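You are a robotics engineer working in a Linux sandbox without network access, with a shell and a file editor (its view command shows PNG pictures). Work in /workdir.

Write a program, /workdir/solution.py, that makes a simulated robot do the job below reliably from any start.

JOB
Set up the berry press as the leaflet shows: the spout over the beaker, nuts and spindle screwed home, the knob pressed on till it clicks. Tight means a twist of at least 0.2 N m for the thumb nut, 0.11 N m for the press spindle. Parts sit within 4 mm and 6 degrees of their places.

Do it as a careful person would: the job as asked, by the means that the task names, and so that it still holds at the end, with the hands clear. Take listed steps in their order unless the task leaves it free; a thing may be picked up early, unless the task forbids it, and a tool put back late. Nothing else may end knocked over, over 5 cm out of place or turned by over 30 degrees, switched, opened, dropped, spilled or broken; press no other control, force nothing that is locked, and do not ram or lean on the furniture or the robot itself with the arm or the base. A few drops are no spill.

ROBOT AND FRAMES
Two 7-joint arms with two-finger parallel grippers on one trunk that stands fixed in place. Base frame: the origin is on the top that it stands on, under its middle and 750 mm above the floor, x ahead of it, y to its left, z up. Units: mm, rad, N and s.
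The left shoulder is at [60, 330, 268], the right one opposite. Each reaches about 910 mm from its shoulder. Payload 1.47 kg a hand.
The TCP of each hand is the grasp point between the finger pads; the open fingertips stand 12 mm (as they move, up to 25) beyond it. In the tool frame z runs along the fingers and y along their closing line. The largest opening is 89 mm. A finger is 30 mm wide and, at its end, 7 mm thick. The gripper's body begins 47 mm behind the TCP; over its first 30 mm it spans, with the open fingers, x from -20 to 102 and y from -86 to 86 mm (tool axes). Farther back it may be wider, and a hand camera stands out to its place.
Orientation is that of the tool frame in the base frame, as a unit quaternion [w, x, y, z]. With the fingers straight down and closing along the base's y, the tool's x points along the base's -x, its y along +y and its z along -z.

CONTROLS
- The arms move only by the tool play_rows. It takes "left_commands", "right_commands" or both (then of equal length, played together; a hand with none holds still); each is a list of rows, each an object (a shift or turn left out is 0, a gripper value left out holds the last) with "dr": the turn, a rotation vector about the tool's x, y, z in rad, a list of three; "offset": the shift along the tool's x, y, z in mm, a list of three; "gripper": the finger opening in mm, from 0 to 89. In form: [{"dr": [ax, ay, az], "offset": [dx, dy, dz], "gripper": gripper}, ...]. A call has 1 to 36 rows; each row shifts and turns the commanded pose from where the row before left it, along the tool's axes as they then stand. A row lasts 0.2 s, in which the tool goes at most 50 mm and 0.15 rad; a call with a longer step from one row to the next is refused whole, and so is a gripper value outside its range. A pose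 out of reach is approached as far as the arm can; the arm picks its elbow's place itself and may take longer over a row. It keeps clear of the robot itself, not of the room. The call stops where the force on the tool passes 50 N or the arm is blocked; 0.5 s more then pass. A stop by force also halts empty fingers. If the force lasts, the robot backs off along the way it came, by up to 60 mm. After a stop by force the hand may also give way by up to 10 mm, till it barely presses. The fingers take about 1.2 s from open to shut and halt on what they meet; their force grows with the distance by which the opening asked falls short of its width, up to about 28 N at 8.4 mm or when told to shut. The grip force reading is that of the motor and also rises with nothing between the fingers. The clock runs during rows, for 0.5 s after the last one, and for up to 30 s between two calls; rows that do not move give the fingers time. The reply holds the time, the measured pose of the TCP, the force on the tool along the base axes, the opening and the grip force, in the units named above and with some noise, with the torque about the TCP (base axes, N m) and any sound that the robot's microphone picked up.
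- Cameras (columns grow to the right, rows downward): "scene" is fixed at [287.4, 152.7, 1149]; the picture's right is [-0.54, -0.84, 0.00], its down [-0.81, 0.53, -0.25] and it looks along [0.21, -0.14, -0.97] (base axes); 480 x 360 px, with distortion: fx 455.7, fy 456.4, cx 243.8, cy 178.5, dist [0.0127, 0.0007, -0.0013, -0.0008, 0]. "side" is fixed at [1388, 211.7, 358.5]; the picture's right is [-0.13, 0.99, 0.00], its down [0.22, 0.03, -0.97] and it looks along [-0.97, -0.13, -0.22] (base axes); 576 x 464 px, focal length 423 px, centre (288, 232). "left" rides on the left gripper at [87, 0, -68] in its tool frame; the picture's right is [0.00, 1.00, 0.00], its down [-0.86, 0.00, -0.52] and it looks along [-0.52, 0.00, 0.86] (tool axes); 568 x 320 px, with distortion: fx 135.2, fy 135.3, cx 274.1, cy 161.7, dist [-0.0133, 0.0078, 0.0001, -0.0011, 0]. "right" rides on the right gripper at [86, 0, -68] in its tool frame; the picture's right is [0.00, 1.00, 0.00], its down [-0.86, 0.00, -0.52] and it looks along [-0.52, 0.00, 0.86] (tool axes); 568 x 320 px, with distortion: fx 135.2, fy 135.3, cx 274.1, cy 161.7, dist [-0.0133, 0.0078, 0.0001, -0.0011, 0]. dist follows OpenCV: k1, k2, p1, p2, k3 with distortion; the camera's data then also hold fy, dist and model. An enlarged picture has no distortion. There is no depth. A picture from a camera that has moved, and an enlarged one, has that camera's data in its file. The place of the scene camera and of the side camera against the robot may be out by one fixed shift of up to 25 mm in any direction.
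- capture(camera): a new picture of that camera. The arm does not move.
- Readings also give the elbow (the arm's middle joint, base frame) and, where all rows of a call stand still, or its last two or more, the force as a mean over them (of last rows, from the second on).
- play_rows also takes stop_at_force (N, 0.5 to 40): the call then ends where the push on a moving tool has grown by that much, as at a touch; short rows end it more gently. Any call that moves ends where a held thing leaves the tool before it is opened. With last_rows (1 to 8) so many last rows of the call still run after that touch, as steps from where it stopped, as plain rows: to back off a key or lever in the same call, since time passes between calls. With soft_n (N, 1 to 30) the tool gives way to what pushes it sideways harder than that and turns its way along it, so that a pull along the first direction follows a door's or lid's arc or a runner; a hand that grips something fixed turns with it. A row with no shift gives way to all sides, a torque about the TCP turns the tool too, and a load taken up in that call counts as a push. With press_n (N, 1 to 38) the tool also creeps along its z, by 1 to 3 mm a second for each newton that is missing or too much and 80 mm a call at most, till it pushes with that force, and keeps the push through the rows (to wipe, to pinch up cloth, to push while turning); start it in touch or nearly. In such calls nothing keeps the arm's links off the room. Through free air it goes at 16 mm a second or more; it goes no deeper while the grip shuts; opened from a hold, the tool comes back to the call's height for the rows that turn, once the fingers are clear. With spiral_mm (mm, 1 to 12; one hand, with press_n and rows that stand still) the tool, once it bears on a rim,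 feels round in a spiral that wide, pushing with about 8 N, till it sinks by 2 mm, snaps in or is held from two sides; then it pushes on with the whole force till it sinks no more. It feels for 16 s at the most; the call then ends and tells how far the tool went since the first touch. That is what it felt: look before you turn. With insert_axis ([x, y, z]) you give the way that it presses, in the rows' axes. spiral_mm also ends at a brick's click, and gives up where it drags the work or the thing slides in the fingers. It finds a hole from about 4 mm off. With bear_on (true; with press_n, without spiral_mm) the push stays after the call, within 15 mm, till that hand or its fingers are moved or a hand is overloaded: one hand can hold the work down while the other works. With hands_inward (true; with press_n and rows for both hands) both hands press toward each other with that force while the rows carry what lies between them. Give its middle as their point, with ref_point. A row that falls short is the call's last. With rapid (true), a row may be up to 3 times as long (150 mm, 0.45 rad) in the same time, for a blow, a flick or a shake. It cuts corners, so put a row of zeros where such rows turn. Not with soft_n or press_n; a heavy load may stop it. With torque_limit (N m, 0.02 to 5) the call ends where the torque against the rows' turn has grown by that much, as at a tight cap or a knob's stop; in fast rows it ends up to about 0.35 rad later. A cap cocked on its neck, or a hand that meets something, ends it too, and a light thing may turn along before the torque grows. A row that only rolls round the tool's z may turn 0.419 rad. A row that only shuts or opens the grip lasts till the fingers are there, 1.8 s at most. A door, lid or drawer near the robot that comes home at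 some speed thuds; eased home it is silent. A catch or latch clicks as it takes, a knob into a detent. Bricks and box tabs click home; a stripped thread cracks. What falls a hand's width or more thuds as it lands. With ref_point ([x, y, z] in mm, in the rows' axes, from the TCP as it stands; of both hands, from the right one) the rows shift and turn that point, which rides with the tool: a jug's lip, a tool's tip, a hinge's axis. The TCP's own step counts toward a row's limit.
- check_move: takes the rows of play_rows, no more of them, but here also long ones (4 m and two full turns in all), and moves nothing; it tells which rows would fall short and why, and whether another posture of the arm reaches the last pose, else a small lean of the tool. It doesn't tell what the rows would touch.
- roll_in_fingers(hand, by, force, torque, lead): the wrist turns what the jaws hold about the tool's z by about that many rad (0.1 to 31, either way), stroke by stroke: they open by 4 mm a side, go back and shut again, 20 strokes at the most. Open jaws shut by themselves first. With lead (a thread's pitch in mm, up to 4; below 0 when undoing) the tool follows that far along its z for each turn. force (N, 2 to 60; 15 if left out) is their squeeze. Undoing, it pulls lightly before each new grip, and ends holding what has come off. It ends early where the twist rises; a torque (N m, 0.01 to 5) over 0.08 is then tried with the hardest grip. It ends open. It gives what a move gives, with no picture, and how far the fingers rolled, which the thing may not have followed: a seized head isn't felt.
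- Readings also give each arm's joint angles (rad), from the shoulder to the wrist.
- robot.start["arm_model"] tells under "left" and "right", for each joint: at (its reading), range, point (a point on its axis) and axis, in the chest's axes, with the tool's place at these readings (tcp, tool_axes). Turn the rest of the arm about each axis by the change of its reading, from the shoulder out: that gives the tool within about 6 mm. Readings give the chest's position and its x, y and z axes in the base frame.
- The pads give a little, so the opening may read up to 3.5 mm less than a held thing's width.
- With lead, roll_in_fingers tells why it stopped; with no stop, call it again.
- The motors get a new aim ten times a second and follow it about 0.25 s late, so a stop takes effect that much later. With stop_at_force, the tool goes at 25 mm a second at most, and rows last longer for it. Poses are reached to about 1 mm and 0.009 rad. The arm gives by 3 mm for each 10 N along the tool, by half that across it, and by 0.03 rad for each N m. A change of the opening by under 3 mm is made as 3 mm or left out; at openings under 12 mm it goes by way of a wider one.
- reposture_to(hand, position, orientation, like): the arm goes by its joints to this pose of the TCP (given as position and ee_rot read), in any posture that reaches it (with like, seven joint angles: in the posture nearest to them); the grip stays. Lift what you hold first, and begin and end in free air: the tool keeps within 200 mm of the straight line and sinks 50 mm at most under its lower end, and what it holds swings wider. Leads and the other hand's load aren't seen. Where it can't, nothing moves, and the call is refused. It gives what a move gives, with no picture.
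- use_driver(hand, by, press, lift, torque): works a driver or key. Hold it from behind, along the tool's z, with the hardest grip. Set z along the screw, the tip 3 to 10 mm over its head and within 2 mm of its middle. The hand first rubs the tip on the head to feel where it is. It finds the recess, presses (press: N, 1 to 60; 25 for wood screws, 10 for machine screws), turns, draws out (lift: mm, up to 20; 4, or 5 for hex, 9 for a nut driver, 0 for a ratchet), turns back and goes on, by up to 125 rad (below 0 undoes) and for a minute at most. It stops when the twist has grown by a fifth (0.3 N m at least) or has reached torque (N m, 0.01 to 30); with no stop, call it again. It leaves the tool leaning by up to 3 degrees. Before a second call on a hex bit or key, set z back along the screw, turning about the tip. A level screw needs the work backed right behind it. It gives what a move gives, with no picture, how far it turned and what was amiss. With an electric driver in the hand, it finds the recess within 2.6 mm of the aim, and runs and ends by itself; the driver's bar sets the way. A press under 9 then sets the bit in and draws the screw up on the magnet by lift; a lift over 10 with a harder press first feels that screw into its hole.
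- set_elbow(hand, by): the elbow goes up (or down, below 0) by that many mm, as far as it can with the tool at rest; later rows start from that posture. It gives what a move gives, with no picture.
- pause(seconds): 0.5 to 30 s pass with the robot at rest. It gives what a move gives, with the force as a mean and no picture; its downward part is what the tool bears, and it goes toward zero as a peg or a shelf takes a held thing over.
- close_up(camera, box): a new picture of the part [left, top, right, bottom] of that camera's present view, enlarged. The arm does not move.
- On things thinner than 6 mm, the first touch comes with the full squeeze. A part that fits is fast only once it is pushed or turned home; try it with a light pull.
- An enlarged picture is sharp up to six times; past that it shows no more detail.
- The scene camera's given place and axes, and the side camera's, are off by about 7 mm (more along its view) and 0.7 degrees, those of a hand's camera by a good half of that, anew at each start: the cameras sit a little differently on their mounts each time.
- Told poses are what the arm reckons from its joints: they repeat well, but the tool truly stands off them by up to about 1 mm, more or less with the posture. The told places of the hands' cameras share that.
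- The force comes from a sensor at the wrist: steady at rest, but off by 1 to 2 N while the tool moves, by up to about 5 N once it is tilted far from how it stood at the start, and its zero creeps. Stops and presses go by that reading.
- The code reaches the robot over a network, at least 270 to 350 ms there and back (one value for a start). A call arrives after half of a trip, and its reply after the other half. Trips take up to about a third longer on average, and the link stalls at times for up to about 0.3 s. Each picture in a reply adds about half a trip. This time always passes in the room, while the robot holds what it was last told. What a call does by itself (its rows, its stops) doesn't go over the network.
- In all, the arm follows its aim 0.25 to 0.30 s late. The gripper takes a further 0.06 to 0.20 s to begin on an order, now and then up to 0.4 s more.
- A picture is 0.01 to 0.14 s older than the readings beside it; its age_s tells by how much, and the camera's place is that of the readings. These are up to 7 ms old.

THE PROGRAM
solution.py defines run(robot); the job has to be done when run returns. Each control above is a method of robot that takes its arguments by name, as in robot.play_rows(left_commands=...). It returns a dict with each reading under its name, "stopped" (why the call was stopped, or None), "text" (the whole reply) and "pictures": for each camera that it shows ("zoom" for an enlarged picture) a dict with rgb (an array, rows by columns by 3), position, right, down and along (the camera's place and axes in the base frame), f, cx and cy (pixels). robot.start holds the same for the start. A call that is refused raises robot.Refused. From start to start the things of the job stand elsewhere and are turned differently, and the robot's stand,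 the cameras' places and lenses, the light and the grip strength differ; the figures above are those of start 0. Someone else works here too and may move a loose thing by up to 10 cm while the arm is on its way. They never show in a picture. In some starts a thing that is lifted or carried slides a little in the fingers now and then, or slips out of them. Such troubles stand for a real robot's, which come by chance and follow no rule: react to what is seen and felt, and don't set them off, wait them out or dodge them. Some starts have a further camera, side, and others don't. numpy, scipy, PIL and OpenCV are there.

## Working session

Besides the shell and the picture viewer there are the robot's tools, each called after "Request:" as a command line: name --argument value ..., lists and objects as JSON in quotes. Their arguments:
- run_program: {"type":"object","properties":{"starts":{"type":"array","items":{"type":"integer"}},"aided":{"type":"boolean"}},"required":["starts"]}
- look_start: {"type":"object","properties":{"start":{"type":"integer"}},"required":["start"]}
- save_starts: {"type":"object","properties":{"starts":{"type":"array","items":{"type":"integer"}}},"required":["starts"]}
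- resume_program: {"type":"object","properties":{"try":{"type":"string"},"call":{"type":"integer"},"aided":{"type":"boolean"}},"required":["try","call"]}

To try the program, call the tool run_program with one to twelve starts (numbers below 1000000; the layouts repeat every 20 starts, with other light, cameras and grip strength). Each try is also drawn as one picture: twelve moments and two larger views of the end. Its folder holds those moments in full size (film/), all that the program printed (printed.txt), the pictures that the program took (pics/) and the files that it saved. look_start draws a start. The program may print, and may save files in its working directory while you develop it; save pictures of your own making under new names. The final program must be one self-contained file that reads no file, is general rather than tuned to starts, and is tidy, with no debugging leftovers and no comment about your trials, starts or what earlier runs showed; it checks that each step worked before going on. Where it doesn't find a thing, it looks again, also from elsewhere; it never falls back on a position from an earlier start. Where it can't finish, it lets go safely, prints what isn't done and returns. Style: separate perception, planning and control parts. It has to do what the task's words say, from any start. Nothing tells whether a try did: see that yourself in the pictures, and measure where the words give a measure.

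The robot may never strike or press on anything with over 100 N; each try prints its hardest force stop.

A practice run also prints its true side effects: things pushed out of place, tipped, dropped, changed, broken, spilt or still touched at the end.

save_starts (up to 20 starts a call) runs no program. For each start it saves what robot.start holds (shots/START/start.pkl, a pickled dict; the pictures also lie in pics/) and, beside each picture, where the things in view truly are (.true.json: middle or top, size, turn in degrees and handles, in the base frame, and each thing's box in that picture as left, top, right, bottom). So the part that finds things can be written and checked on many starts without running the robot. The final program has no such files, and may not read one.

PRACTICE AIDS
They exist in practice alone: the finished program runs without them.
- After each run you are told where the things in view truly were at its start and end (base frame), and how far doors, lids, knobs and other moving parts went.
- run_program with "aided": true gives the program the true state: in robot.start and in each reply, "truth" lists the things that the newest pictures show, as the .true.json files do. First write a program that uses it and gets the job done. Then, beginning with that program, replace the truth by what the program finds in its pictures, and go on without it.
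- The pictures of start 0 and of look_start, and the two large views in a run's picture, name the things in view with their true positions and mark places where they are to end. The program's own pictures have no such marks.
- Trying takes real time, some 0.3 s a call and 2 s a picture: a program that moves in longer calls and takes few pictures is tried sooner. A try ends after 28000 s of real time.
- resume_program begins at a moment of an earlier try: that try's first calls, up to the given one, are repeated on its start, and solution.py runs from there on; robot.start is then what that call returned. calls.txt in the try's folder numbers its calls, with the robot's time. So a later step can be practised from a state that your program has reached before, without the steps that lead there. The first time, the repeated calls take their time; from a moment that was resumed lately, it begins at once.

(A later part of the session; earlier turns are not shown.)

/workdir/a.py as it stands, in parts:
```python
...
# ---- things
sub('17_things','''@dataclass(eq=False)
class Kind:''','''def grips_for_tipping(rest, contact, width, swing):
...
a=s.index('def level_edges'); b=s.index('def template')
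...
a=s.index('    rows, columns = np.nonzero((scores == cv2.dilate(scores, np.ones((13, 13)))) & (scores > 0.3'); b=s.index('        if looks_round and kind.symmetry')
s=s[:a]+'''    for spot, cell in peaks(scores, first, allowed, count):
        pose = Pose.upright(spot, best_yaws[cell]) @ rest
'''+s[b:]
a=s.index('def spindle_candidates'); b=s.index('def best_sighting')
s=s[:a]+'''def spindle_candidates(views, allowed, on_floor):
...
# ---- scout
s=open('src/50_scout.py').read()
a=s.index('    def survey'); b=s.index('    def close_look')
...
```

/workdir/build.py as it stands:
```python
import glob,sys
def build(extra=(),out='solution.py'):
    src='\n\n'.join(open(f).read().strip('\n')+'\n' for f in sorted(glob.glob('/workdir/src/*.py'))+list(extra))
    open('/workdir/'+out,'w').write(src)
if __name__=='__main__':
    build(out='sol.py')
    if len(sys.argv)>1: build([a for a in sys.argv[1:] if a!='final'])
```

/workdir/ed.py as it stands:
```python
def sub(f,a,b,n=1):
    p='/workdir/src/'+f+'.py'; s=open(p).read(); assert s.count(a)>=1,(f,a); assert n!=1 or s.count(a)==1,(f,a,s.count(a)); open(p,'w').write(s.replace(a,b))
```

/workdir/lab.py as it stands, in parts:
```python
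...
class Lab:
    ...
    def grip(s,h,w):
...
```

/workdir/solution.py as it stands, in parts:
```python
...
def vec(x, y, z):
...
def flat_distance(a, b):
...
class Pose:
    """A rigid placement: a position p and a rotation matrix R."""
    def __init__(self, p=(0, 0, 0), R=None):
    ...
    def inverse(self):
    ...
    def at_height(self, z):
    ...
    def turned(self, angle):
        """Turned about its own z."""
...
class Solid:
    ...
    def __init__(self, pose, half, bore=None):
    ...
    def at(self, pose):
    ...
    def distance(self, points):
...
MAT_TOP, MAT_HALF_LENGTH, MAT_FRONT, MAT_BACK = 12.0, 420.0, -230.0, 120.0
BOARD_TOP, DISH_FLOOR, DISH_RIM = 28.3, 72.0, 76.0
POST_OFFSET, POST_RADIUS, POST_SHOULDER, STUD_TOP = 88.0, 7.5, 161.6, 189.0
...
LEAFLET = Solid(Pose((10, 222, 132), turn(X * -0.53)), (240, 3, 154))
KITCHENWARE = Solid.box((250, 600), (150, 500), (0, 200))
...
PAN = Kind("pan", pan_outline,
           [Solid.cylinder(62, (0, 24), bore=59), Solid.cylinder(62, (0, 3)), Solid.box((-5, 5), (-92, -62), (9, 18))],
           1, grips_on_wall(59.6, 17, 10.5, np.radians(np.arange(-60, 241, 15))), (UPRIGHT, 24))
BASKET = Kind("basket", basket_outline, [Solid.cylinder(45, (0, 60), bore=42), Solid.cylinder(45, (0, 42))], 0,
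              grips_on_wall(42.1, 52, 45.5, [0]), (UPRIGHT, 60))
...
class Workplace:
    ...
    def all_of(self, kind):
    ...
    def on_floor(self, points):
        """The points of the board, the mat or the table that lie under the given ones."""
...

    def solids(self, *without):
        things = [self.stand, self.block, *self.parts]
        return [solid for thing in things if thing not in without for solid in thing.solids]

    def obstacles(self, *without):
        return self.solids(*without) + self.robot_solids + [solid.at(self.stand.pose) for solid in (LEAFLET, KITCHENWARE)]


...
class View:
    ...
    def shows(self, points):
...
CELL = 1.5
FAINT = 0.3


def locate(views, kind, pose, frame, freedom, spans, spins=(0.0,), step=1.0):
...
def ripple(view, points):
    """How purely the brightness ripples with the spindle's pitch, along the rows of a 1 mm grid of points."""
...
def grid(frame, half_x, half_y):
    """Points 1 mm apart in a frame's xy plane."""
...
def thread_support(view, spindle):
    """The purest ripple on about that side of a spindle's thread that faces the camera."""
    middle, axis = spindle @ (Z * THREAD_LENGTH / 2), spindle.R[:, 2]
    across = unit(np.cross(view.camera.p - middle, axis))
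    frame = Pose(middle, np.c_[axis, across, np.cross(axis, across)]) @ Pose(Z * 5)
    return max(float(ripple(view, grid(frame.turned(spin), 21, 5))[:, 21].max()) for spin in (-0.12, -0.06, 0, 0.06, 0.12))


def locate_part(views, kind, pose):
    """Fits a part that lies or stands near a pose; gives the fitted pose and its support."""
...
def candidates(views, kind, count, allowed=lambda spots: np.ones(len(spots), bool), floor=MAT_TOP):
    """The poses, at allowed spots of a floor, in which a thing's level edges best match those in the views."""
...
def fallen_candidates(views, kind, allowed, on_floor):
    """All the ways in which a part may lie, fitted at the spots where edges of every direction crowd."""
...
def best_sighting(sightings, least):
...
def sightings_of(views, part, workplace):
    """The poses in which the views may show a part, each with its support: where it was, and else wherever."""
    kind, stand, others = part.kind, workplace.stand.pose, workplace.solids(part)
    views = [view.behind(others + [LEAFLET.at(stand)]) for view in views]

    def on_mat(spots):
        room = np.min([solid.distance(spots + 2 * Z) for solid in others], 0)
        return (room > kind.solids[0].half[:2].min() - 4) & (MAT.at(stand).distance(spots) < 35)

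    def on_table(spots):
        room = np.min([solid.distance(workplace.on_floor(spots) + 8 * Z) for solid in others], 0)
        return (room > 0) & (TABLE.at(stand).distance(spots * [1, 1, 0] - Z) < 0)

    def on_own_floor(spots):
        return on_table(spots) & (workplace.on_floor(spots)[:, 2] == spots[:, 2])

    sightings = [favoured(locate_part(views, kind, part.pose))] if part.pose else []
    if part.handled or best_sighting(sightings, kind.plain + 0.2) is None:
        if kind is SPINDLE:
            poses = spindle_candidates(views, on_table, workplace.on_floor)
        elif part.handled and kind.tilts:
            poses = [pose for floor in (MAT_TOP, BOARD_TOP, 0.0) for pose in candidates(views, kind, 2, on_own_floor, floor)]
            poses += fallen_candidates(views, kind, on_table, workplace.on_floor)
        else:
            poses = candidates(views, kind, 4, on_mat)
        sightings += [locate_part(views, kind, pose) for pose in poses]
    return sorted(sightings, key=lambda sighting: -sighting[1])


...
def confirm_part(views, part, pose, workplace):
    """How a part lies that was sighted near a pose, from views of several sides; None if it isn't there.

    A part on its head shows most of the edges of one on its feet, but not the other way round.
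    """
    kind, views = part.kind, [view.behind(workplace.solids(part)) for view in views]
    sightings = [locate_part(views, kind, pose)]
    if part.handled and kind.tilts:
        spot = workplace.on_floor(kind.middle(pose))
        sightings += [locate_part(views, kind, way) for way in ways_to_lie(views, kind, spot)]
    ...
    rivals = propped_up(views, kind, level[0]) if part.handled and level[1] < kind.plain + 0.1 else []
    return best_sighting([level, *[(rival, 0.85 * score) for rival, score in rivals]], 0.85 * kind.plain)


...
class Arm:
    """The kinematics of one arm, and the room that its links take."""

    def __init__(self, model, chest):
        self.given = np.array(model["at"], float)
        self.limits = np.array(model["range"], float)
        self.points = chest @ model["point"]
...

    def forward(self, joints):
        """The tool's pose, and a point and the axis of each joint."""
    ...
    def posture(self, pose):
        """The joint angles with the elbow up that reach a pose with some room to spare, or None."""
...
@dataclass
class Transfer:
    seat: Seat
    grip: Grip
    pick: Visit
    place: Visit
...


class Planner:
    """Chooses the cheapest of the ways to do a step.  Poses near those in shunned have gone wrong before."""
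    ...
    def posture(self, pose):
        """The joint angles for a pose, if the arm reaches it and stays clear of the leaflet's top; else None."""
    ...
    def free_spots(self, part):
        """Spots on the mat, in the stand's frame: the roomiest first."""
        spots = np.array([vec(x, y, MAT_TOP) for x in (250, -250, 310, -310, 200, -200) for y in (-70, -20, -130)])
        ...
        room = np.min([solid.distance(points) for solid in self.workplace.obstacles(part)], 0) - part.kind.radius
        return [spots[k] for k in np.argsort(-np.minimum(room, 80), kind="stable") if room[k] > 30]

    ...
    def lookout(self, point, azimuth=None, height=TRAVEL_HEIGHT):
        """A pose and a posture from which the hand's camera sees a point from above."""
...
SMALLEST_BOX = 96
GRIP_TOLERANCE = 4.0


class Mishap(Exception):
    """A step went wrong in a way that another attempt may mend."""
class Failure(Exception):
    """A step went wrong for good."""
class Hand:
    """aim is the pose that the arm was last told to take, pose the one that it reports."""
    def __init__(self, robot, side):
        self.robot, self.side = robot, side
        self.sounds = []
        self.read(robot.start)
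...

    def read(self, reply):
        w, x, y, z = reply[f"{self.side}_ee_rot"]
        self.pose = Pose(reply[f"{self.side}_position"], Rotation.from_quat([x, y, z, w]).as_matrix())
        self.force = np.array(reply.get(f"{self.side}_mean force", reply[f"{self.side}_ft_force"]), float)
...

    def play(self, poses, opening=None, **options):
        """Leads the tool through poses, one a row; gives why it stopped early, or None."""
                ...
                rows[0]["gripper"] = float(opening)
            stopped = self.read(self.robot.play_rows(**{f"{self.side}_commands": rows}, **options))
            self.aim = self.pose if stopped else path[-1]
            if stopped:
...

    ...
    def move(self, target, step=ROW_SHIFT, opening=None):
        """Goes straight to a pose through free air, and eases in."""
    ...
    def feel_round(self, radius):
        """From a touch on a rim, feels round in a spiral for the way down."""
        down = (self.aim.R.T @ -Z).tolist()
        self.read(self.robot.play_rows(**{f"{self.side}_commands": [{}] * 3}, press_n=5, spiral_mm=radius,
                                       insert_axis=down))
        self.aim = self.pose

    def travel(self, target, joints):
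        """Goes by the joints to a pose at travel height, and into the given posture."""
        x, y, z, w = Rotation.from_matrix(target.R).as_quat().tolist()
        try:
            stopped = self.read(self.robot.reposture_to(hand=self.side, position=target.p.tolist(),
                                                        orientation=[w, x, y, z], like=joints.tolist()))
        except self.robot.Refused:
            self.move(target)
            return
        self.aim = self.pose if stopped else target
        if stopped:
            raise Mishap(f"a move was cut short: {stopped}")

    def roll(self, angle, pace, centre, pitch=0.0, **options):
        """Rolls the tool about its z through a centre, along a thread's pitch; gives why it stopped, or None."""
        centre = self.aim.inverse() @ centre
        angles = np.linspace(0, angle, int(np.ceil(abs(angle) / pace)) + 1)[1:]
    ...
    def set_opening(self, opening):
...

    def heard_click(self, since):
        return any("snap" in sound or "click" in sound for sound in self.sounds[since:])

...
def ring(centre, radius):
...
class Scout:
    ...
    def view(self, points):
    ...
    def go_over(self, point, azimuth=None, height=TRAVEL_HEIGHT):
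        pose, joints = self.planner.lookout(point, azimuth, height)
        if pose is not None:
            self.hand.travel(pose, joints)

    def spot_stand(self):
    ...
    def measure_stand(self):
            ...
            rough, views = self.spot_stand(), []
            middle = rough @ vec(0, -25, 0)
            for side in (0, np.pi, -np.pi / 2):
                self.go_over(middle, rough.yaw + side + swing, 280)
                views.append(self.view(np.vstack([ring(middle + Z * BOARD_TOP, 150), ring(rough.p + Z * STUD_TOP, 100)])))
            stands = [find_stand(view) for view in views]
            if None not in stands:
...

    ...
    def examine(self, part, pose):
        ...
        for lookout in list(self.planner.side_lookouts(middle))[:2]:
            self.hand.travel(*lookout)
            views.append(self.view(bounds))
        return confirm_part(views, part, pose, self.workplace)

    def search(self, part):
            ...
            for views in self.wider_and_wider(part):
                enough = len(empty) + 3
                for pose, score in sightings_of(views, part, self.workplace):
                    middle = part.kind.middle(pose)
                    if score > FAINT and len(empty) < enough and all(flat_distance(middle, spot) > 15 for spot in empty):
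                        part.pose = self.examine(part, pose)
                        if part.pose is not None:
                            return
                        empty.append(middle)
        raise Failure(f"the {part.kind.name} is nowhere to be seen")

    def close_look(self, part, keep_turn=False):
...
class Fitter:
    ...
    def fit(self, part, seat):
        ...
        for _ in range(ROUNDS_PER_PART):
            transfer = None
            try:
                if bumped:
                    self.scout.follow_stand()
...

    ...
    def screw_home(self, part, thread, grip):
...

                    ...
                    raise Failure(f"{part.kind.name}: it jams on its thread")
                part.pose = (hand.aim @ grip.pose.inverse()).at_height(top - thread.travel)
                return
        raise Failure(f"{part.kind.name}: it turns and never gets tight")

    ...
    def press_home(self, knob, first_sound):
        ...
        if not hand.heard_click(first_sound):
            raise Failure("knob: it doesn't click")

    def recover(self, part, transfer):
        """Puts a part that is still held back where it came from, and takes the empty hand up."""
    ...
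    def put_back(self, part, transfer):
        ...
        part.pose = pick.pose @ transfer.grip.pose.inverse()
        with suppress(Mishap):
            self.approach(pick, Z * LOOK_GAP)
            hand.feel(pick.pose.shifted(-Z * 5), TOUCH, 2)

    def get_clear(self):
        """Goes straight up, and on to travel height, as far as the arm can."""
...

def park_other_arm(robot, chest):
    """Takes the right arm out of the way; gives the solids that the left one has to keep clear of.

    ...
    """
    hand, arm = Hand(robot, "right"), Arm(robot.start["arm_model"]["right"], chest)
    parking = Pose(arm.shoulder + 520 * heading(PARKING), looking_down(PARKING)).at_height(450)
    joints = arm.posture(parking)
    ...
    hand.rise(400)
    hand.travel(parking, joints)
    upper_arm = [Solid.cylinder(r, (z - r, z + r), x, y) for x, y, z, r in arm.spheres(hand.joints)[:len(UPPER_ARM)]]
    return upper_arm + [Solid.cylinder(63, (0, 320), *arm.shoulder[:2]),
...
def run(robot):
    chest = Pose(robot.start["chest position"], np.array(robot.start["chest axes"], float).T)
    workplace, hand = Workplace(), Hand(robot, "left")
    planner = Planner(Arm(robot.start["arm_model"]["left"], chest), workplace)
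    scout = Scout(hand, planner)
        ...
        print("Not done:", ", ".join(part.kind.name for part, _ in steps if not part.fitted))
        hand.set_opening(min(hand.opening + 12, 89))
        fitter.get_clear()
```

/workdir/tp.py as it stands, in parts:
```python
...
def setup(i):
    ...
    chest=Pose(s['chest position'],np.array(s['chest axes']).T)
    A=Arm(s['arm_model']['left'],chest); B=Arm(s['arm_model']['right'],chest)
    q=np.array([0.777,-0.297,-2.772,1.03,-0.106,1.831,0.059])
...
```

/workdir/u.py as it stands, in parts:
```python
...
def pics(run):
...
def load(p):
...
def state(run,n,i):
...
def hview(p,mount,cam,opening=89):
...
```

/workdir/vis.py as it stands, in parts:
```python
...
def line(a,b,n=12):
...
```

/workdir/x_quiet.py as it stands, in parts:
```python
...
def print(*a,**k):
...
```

```bash
cd /workdir; python3 - <<'E'
from ed import sub
# ---------------- things
sub('17_things','''    def solids(self, *without):''','''    def is_vacant(self, part, pose):
        """Whether a part could be at a pose without being in the very place of another loose one."""
        return all(flat_distance(part.kind.middle(pose), other.kind.middle(other.pose)) > 12
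                   for other in self.loose_parts if other is not part and other.pose)

    def solids(self, *without):''')
sub('17_things','''        return self.solids(*without) + self.robot_solids + [solid.at(self.stand.pose) for solid in (LEAFLET, KITCHENWARE)]''',
'''        return self.solids(*without) + self.robot_solids + [s.at(self.stand.pose) for s in (LEAFLET, KITCHENWARE)]''')
# ---------------- find
sub('25_find','''        room = np.min([solid.distance(workplace.on_floor(spots) + 8 * Z) for solid in others], 0)
''','''        room = np.min([s.distance(workplace.on_floor(spots) + 8 * Z) for s in others + workplace.robot_solids], 0)
''')
sub('25_find','''            poses = [pose for floor in (MAT_TOP, BOARD_TOP, 0.0) for pose in candidates(views, kind, 2, on_own_floor, floor)]
            poses += fallen_candidates(views, kind, on_table, workplace.on_floor)
        else:
            poses = candidates(views, kind, 4, on_mat)
        sightings += [locate_part(views, kind, pose) for pose in poses]
''','''            poses = [pose for floor in FLOORS for pose in candidates(views, kind, 2, on_own_floor, floor)]
            poses += fallen_candidates(views, kind, on_table, workplace.on_floor)
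        elif part.handled:
            poses = [pose for floor in FLOORS for pose in candidates(views, kind, 2, on_table, floor)]
        else:
            poses = candidates(views, kind, 4, on_mat)
        fitted = [locate_part(views, kind, pose) for pose in poses]
        sightings += [sighting for sighting in fitted if workplace.is_vacant(part, sighting[0])]
''')
sub('25_find','FAINT = 0.3\n','FAINT = 0.3\nFLOORS = (MAT_TOP, BOARD_TOP, 0.0)\n')
sub('25_find','''    return best_sighting([level, *[(rival, 0.85 * score) for rival, score in rivals]], 0.85 * kind.plain)
''','''    seen = best_sighting([level, *[(rival, 0.85 * score) for rival, score in rivals]], 0.85 * kind.plain)
    return seen if seen and workplace.is_vacant(part, seen) else None
''')
sub('25_find','''    return max(float(ripple(view, grid(frame.turned(spin), 21, 5))[:, 21].max()) for spin in (-0.12, -0.06, 0, 0.06, 0.12))''',
'''    spins = np.linspace(-0.12, 0.12, 5)
    return max(float(ripple(view, grid(frame.turned(spin), 21, 5))[:, 21].max()) for spin in spins)''')
# ---------------- plan
sub('30_plan','''        """Spots on the mat, in the stand's frame: the roomiest first."""''','''        """Spots on the mat, in the stand's frame: the roomiest first, and last those where something went wrong."""''')
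sub('30_plan','''        return [spots[k] for k in np.argsort(-np.minimum(room, 80), kind="stable") if room[k] > 30]''',
'''        mishaps = np.array([sum(flat_distance(point, pose.p) < 40 for pose in self.shunned) for point in points])
        return [spots[k] for k in np.argsort(50 * mishaps - np.minimum(room, 80), kind="stable") if room[k] > 30]''')
sub('30_plan','''class Transfer:
''','''class Transfer:
    """A plan to take a part with a grip and to set it down in a seat."""
''')
sub('30_plan','''    def __init__(self, model, chest):
''','''    def __init__(self, start, side):
        model, chest = start["arm_model"][side], Pose(start["chest position"], np.array(start["chest axes"], float).T)
''')
# ---------------- control
sub('40_control','''        self.robot, self.side = robot, side
''','''        self.robot, self.side, self.arm = robot, side, Arm(robot.start, side)
''')
sub('40_control','''        w, x, y, z = reply[f"{self.side}_ee_rot"]
''','''        self.time = float(reply["time_s"])
        w, x, y, z = reply[f"{self.side}_ee_rot"]
''')
sub('40_control','''    def play(self, poses, opening=None, **options):''','''    def send(self, rows, **options):
        try:
            return self.read(self.robot.play_rows(**{f"{self.side}_commands": rows}, **options))
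        except self.robot.Refused as refusal:
            raise Mishap(f"a move was refused: {refusal}") from refusal

    def play(self, poses, opening=None, **options):''')
sub('40_control','''            stopped = self.read(self.robot.play_rows(**{f"{self.side}_commands": rows}, **options))
            self.aim''','''            stopped = self.send(rows, **options)
            self.aim''')
sub('40_control','''        down = (self.aim.R.T @ -Z).tolist()
        self.read(self.robot.play_rows(**{f"{self.side}_commands": [{}] * 3}, press_n=5, spiral_mm=radius,
                                       insert_axis=down))
''','''        self.send([{}] * 3, press_n=5, spiral_mm=radius, insert_axis=(self.aim.R.T @ -Z).tolist())
''')
sub('40_control','''        """Goes by the joints to a pose at travel height, and into the given posture."""
''','''        """Goes by the joints to a pose at travel height, and into the given posture.

        A way that the robot refuses is halved, till it is short enough to be gone in a straight line.
        """
''')
sub('40_control','''        except self.robot.Refused:
            self.move(target)
            return
''','''        except self.robot.Refused:
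            between = (self.joints + joints) / 2
            halfway = self.arm.forward(between)[0]
            if halvings and np.abs(joints - self.joints).max() > 1 and halfway.R[2, 2] < -0.4:
                self.travel(halfway.at_height(max(halfway.p[2], target.p[2])), between, halvings - 1)
                self.travel(target, joints, halvings - 1)
            else:
                self.move(target)
            return
''')
sub('40_control','def travel(self, target, joints):','def travel(self, target, joints, halvings=2):')
sub('40_control','''    def heard_click(self, since):''','''    def mind_the_time(self):
        if self.time > PATIENCE:
            raise Failure("it has taken too long")

    def heard_click(self, since):''')
sub('40_control','GRIP_TOLERANCE = 4.0\n','GRIP_TOLERANCE = 4.0\nPATIENCE = 2400.0\n')
# ---------------- scout
sub('50_scout','''        pose, joints = self.planner.lookout(point, azimuth, height)
        if pose is not None:
            self.hand.travel(pose, joints)
''','''        """Takes the camera over a point, or as near as the arm gets."""
        pose, joints = self.planner.lookout(point, azimuth, height)
        if pose is not None:
            with suppress(Mishap):
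                self.hand.travel(pose, joints)
''')
sub('50_scout','''            self.hand.travel(*lookout)
            views.append(self.view(bounds))
''','''            with suppress(Mishap):
                self.hand.travel(*lookout)
                views.append(self.view(bounds))
''')
sub('50_scout','''            middle = rough @ vec(0, -25, 0)
''','''            middle = rough @ vec(0, -25, 0)
            bounds = np.vstack([ring(middle + Z * BOARD_TOP, 150), ring(rough.p + Z * STUD_TOP, 100)])
''')
sub('50_scout','''                views.append(self.view(np.vstack([ring(middle + Z * BOARD_TOP, 150), ring(rough.p + Z * STUD_TOP, 100)])))
''','''                views.append(self.view(bounds))
''')
sub('50_scout','''                enough = len(empty) + 3
                for pose, score in sightings_of(views, part, self.workplace):
                    middle = part.kind.middle(pose)
                    if score > FAINT and len(empty) < enough and all(flat_distance(middle, spot) > 15 for spot in empty):
''','''                enough = len(empty) + 3
                for pose, score in sightings_of(views, part, self.workplace):
                    middle = part.kind.middle(pose)
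                    if score > FAINT and len(empty) < enough and all(flat_distance(middle, p) > 15 for p in empty):
''')
sub('50_scout','''                        empty.append(middle)
''','''                        empty.append(middle)
                self.hand.mind_the_time()
''')
# ---------------- job
sub('60_job','''            transfer = None
            try:
''','''            self.hand.mind_the_time()
            transfer = None
            try:
''')
sub('60_job','''                part.pose = (hand.aim @ grip.pose.inverse()).at_height(top - thread.travel)
''','''                part.pose = (hand.aim @ grip.pose.inverse()).at_height(top - thread.travel)
                print(f"{part.kind.name}: screwed down {sunk:.1f} mm, tight at {hand.torque[2] - slack:.2f} N m")
''')
sub('60_job','''            raise Failure("knob: it doesn't click")
''','''            raise Failure("knob: it doesn't click")
        print("knob: clicked home")
''')
sub('60_job','def park_other_arm(robot, chest):','def park_other_arm(robot):')
sub('60_job','''    hand, arm = Hand(robot, "right"), Arm(robot.start["arm_model"]["right"], chest)
''','''    hand = Hand(robot, "right")
    arm = hand.arm
''')
sub('60_job','    hand.travel(parking, joints)\n','    hand.travel(parking, joints, halvings=0)\n')
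sub('60_job','''    chest = Pose(robot.start["chest position"], np.array(robot.start["chest axes"], float).T)
''','')
sub('60_job','Planner(Arm(robot.start["arm_model"]["left"], chest), workplace)','Planner(hand.arm, workplace)')
sub('60_job','park_other_arm(robot, chest)\n','park_other_arm(robot)\n')
sub('60_job','''        hand.set_opening(min(hand.opening + 12, 89))
        fitter.get_clear()''','''        with suppress(Mishap):
            hand.set_opening(min(hand.opening + 12, 89))
        fitter.get_clear()''')
s=open('tp.py').read().replace("Arm(s['arm_model']['left'],chest)","Arm(s,'left')").replace("Arm(s['arm_model']['right'],chest)","Arm(s,'right')"); open('tp.py','w').write(s)
E
python3 build.py final; awk 'length>120{print FILENAME": "FNR": "length}' solution.py; python3 -c "
import pickle;s=pickle.load(open('/workdir/shots/0/start.pkl','rb'));print('time_s' in s, s['time_s'])"; grep -n "while " solution.py; python3 - <<'E'
import re,ast
src=open('/workdir/solution.py').read(); t=ast.parse(src)
names=[n.name for n in ast.walk(t) if isinstance(n,(ast.FunctionDef,ast.ClassDef))]+[x.id for n in t.body if isinstance(n,ast.Assign) for g in n.targets for x in ast.walk(g) if isinstance(x,ast.Name)]+[a.name for n in t.body if isinstance(n,(ast.Import,ast.ImportFrom)) for a in n.names]
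print('unused',[n for n in names if len(re.findall(r'\b'+n+r'\b',src))<2])
E
cat > t5.py <<'E'
from u import *
import sys
for run,n,i,kind,c in (('034_start20',2,20,BASKET,(357,-89)),('034_start23',1,23,PAN,(357,-86)),('034_start24',2,24,BASKET,(358,-91))):
    W,P,m,cam=state(run,n,i); part=W.all_of(kind)[0]; part.handled=True; part.pose=None
    ps_=pics(run); k0=[k for k,p in enumerate(ps_) if p['position'][2]>390 and k>(22 if n==2 else 17)][:10]
    V=[hview(ps_[k],m,cam,18) for k in k0]
    S=sightings_of(V,part,W); print(run,[(round(s,2),p.p.round().tolist()) for p,s in S[:4]],flush=True)
    near=[p for p,s in S if flat_distance(p.p,c)<40]
    if near:
        vs=[v for v in V if v.shows(np.array([[*c,80.]]))[0]]; r=confirm_part(vs,part,near[0],W); print('   ',len(vs),r and (r.p,np.degrees(r.tilt),kind.middle(r)))
E
timeout 200 python3 t5.py; timeout 100 python3 tp.py 0 15
```

```text
True 0.0
433:    """Grips with which a part can be tipped by swing about its y while the hand stays off the floor.
549:    """A thing in the room; pose is None while its place isn't known.  Once handled, it may have fallen over."""
581:    of the seat that the held part would hide; it is held to one side while they are looked at.
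1951:        while sunk < thread.travel + 3 * thread.pitch:
unused ['run', '__matmul__', 'numpy']
034_start20 [(0.53, [349.0, -95.0, 11.0]), (0.51, [351.0, -97.0, 29.0]), (0.45, [346.0, -97.0, 0.0]), (0.28, [664.0, 157.0, 0.0])]
    5 (array([362.42, -84.97,  22.37]), np.float64(15.297463597994886), array([357.6 , -89.67,  46.97]))
034_start23 [(0.69, [354.0, -88.0, 28.0]), (0.68, [354.0, -87.0, 11.0]), (0.59, [355.0, -88.0, -0.0]), (0.19, [632.0, 75.0, 28.0])]
    5 (array([353.93, -87.26,  27.87]), np.float64(0.1681669676883477), array([ 371.87, -105.58,   36.93]))
034_start24 [(0.65, [354.0, -95.0, 13.0]), (0.54, [353.0, -98.0, 28.0]), (0.5, [358.0, -92.0, -0.0]), (0.24, [625.0, 334.0, 28.0])]
    5 (array([364.1 , -86.39,  22.54]), np.float64(14.658176786287825), array([359.17, -90.56,  47.21]))
0 ndle STOP w12/24 lean 0 1.0+2.4+0.1 4.9s
15  nut STOP w27/42 lean 15 1.2+1.1+0.0 | ndle STOP w12/24 lean 15 2.2+4.8+0.2 7.0s
```

```bash
cd /workdir; ls; wc -l solution.py; python3 -c "import ast;ast.parse(open('solution.py').read());print('ok')"; ps aux --sort=-%cpu | head -5
```

```text
__pycache__
a.py
build.py
dv.py
ed.py
ev.sh
fs.py
lab.py
m1.py
m2.py
m3.py
m4.py
mont.py
pics
runs
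shots
sol.py
solution.py
src
start0
t1.py
t2.py
t3.py
t4.py
t5.py
t6.py
t7.py
t8.py
t9.py
tf.py
tg.py
th.py
tmp
to.py
tp.py
tp2.py
tq.py
ts.py
tv.py
u.py
vis.py
x_dbg.py
x_exp.py
x_gather.py
x_off.py
x_quiet.py
x_res.py
2075 solution.py
ok
USER       PID %CPU %MEM    VSZ   RSS TTY      STAT START   TIME COMMAND
root         1  0.3  0.3  65548 13140 ?        S<Ll 02:37   3:17 /process_api --firecracker-init --addr 0.0.0.0:2024 --max-ws-buffer-size 32768 --block-local-connections --log-vsock-port 5002 --control-vsock-port 5001 --listen-vsock-port 2024 --tcp-readiness-only --auth-required
root      2925  0.1  0.0      0     0 ?        I    20:26   0:00 [kdamond.0]
root      2680  0.0  0.0      0     0 ?        I    12:38   0:01 [kworker/0:2-virtio_vsock]
```

```bash
cd /workdir; grep -n "while " solution.py | grep -v "^\S*\s*#" | head -40; cp solution.py tmp/sol_before_b1.py; tail -60 solution.py
```

```text
433:    """Grips with which a part can be tipped by swing about its y while the hand stays off the floor.
549:    """A thing in the room; pose is None while its place isn't known.  Once handled, it may have fallen over."""
581:    of the seat that the held part would hide; it is held to one side while they are looked at.
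1951:        while sunk < thread.travel + 3 * thread.pitch:
                self.put_back(part, transfer)
        if transfer is not None:
            self.let_go(transfer.grip)
        self.get_clear()

    def put_back(self, part, transfer):
        hand, pick = self.hand, transfer.pick
        self.get_clear()
        part.pose = pick.pose @ transfer.grip.pose.inverse()
        with suppress(Mishap):
            self.approach(pick, Z * LOOK_GAP)
            hand.feel(pick.pose.shifted(-Z * 5), TOUCH, 2)

    def get_clear(self):
        """Goes straight up, and on to travel height, as far as the arm can."""
        hand = self.hand
        with suppress(Mishap):
            hand.rise(min(hand.aim.p[2] + STRAIGHT_RISE, TRAVEL_HEIGHT + 20), 20)
        hover, _ = self.planner.hover(hand.aim)
        with suppress(Mishap):
            hand.move(hover or hand.aim.at_height(max(hand.aim.p[2], TRAVEL_HEIGHT)))


def park_other_arm(robot):
    """Takes the right arm out of the way; gives the solids that the left one has to keep clear of.

    Its shoulder is turned half round and bent backward, so that the bulge there faces away from the mat.
    """
    hand = Hand(robot, "right")
    arm = hand.arm
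    parking = Pose(arm.shoulder + 520 * heading(PARKING), looking_down(PARKING)).at_height(450)
    joints = arm.posture(parking)
    joints[:3] = joints[0] + 2.9, -joints[1], -2.9
    hand.rise(400)
    hand.travel(parking, joints, halvings=0)
    upper_arm = [Solid.cylinder(r, (z - r, z + r), x, y) for x, y, z, r in arm.spheres(hand.joints)[:len(UPPER_ARM)]]
    return upper_arm + [Solid.cylinder(63, (0, 320), *arm.shoulder[:2]),
                        Solid.cylinder(35, (0, 1200), 25, 0), Solid.cylinder(60, (0, 120), 25, 0)]


def run(robot):
    workplace, hand = Workplace(), Hand(robot, "left")
    planner = Planner(hand.arm, workplace)
    scout = Scout(hand, planner)
    fitter = Fitter(hand, planner, scout)
    steps = leaflet_steps(workplace)
    try:
        workplace.robot_solids = park_other_arm(robot)
        hand.rise(TRAVEL_HEIGHT)
        scout.measure_stand()
        scout.survey()
        for part, seat in steps:
            fitter.fit(part, seat)
            print(f"{part.kind.name}: in place")
    except (Mishap, Failure, robot.Refused) as trouble:
        print(f"Stopped: {trouble}")
        print("Not done:", ", ".join(part.kind.name for part, _ in steps if not part.fitted))
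        with suppress(Mishap):
            hand.set_opening(min(hand.opening + 12, 89))
        fitter.get_clear()
```

```bash
cd /workdir; sed -n 1935,1990p solution.py
```

```text
    def inspect(self, part, seat):
        seen = self.scout.close_look(part, keep_turn=True)
        if seen is None:
            raise Mishap("it isn't to be seen in its seat")
        part.pose = part.pose.shifted((seen.p - part.pose.p) * [1, 1, 0])
        if flat_distance(seen.p, seat.pose.p) > 3.2:
            raise Mishap("it sits off its place")

    def screw_home(self, part, thread, grip):
        """Turns the held part down its thread, stroke by stroke, till it takes the twist.

        After each stroke the middle of the turns gives way to what pushes the hand aside.
        """
        hand, top, sunk = self.hand, part.pose.p[2], 0.0
        self.held = None
        while sunk < thread.travel + 3 * thread.pitch:
            wrist = hand.joints[6]
            stopped = hand.roll(wrist + WRIST_SWING, thread.pace, part.pose.p, thread.pitch, torque_limit=RISING_TWIST)
            turned = wrist - hand.joints[6]
            sunk += turned * thread.pitch / (2 * np.pi)
            aside = np.clip(GIVE * hand.force, -1, 1)
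            part.pose = part.pose.turned(-turned).shifted(aside).at_height(top - min(sunk, thread.travel))
            slack = self.regrip(part, grip)
            if stopped and self.tighten(part.pose.p, slack + thread.torque):
                if sunk < thread.travel - 3.5:
                    raise Failure(f"{part.kind.name}: it jams on its thread")
                part.pose = (hand.aim @ grip.pose.inverse()).at_height(top - thread.travel)
                print(f"{part.kind.name}: screwed down {sunk:.1f} mm, tight at {hand.torque[2] - slack:.2f} N m")
                return
        raise Failure(f"{part.kind.name}: it turns and never gets tight")

    def regrip(self, part, grip):
        """Opens, turns back by sixths of a turn and shuts again; gives the twist that is read with nothing held."""
        hand = self.hand
        hand.set_opening(STROKE_OPENING)
        hand.aim = hand.pose
        hand.play([Pose(part.pose.p + Z * grip.pose.p[2], looking_down(hand.aim.yaw))])
        sixths = np.floor((WRIST_SWING + 0.1 - hand.joints[6]) / (np.pi / 3))
        hand.roll(-sixths * np.pi / 3, ROW_ROLL, hand.aim.p)
        slack = hand.torque[2]
        hand.set_opening(0)
        self.check_grip(grip)
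        return slack

    def tighten(self, centre, twist):
        """Turns on in small steps; tells whether the twist was reached, and read twice in a row."""
        reached = False
        for _ in range(16):
            self.hand.roll(0.01 if reached else 0.035, ROW_ROLL, centre)
            if reached and self.hand.torque[2] >= twist:
                return True
            reached = self.hand.torque[2] >= twist
        return False

    def press_home(self, knob, first_sound):
```

```bash
cd /workdir; grep -n "PATIENCE" -B3 -A6 solution.py | sed -n 1,70p
```

```text
1451-ROW_SHIFT, ROW_TURN, ROW_ROLL = 40.0, 0.14, 0.4
1452-SMALLEST_BOX = 96
1453-GRIP_TOLERANCE = 4.0
1454:PATIENCE = 2400.0
1455-
1456-
1457-class Mishap(Exception):
1458-    """A step went wrong in a way that another attempt may mend."""
1459-
1460-
--
1570-        return abs(self.opening - width) < min(GRIP_TOLERANCE, width / 2)
1571-
1572-    def mind_the_time(self):
1573:        if self.time > PATIENCE:
1574-            raise Failure("it has taken too long")
1575-
1576-    def heard_click(self, since):
1577-        return any("snap" in sound or "click" in sound for sound in self.sounds[since:])
1578-
1579-    def rise(self, height, step=ROW_SHIFT):
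```

```bash
cd /workdir; grep -n "mind_the_time" -B8 -A6 solution.py | sed -n 1,120p
```

```text
1564-                          for a in angles], **options)
1565-
1566-    def set_opening(self, opening):
1567-        self.play([self.aim], opening)
1568-
1569-    def holds(self, width):
1570-        return abs(self.opening - width) < min(GRIP_TOLERANCE, width / 2)
1571-
1572:    def mind_the_time(self):
1573-        if self.time > PATIENCE:
1574-            raise Failure("it has taken too long")
1575-
1576-    def heard_click(self, since):
1577-        return any("snap" in sound or "click" in sound for sound in self.sounds[since:])
1578-
--
1728-                enough = len(empty) + 3
1729-                for pose, score in sightings_of(views, part, self.workplace):
1730-                    middle = part.kind.middle(pose)
1731-                    if score > FAINT and len(empty) < enough and all(flat_distance(middle, p) > 15 for p in empty):
1732-                        part.pose = self.examine(part, pose)
1733-                        if part.pose is not None:
1734-                            return
1735-                        empty.append(middle)
1736:                self.hand.mind_the_time()
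1737-        raise Failure(f"the {part.kind.name} is nowhere to be seen")
1738-
1739-    def close_look(self, part, keep_turn=False):
1740-        """A part's pose as seen from where the hand is, or None if it isn't near its known place.
1741-
1742-        Only from this near and from one side does it show which way round a small part has fallen.
--
1784-
1785-    def __init__(self, hand, planner, scout):
1786-        self.hand, self.planner, self.scout = hand, planner, scout
1787-        self.held, self.heading_for = None, hand.aim
1788-
1789-    def fit(self, part, seat):
1790-        lost, bumped, trouble = part.pose is None, False, "it took too many moves"
1791-        for _ in range(ROUNDS_PER_PART):
1792:            self.hand.mind_the_time()
1793-            transfer = None
1794-            try:
1795-                if bumped:
1796-                    self.scout.follow_stand()
1797-                if lost:
1798-                    self.scout.search(part)
```

```bash
cd /workdir; grep -ln "while sunk" src/*.py; python3 - <<'E'
import glob,os
from ed import sub
f=[p for p in glob.glob('src/*.py') if 'while sunk' in open(p).read()][0]
sub(os.path.basename(f)[:-3],"        while sunk < thread.travel + 3 * thread.pitch:\n","        while sunk < thread.travel + 3 * thread.pitch:\n            hand.mind_the_time()\n")
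E
python3 build.py final; diff solution.py tmp/sol_before_b1.py; python3 -c "import solution; print('ok')"
```

```text
src/60_job.py
1952d1951
<             hand.mind_the_time()
ok
```

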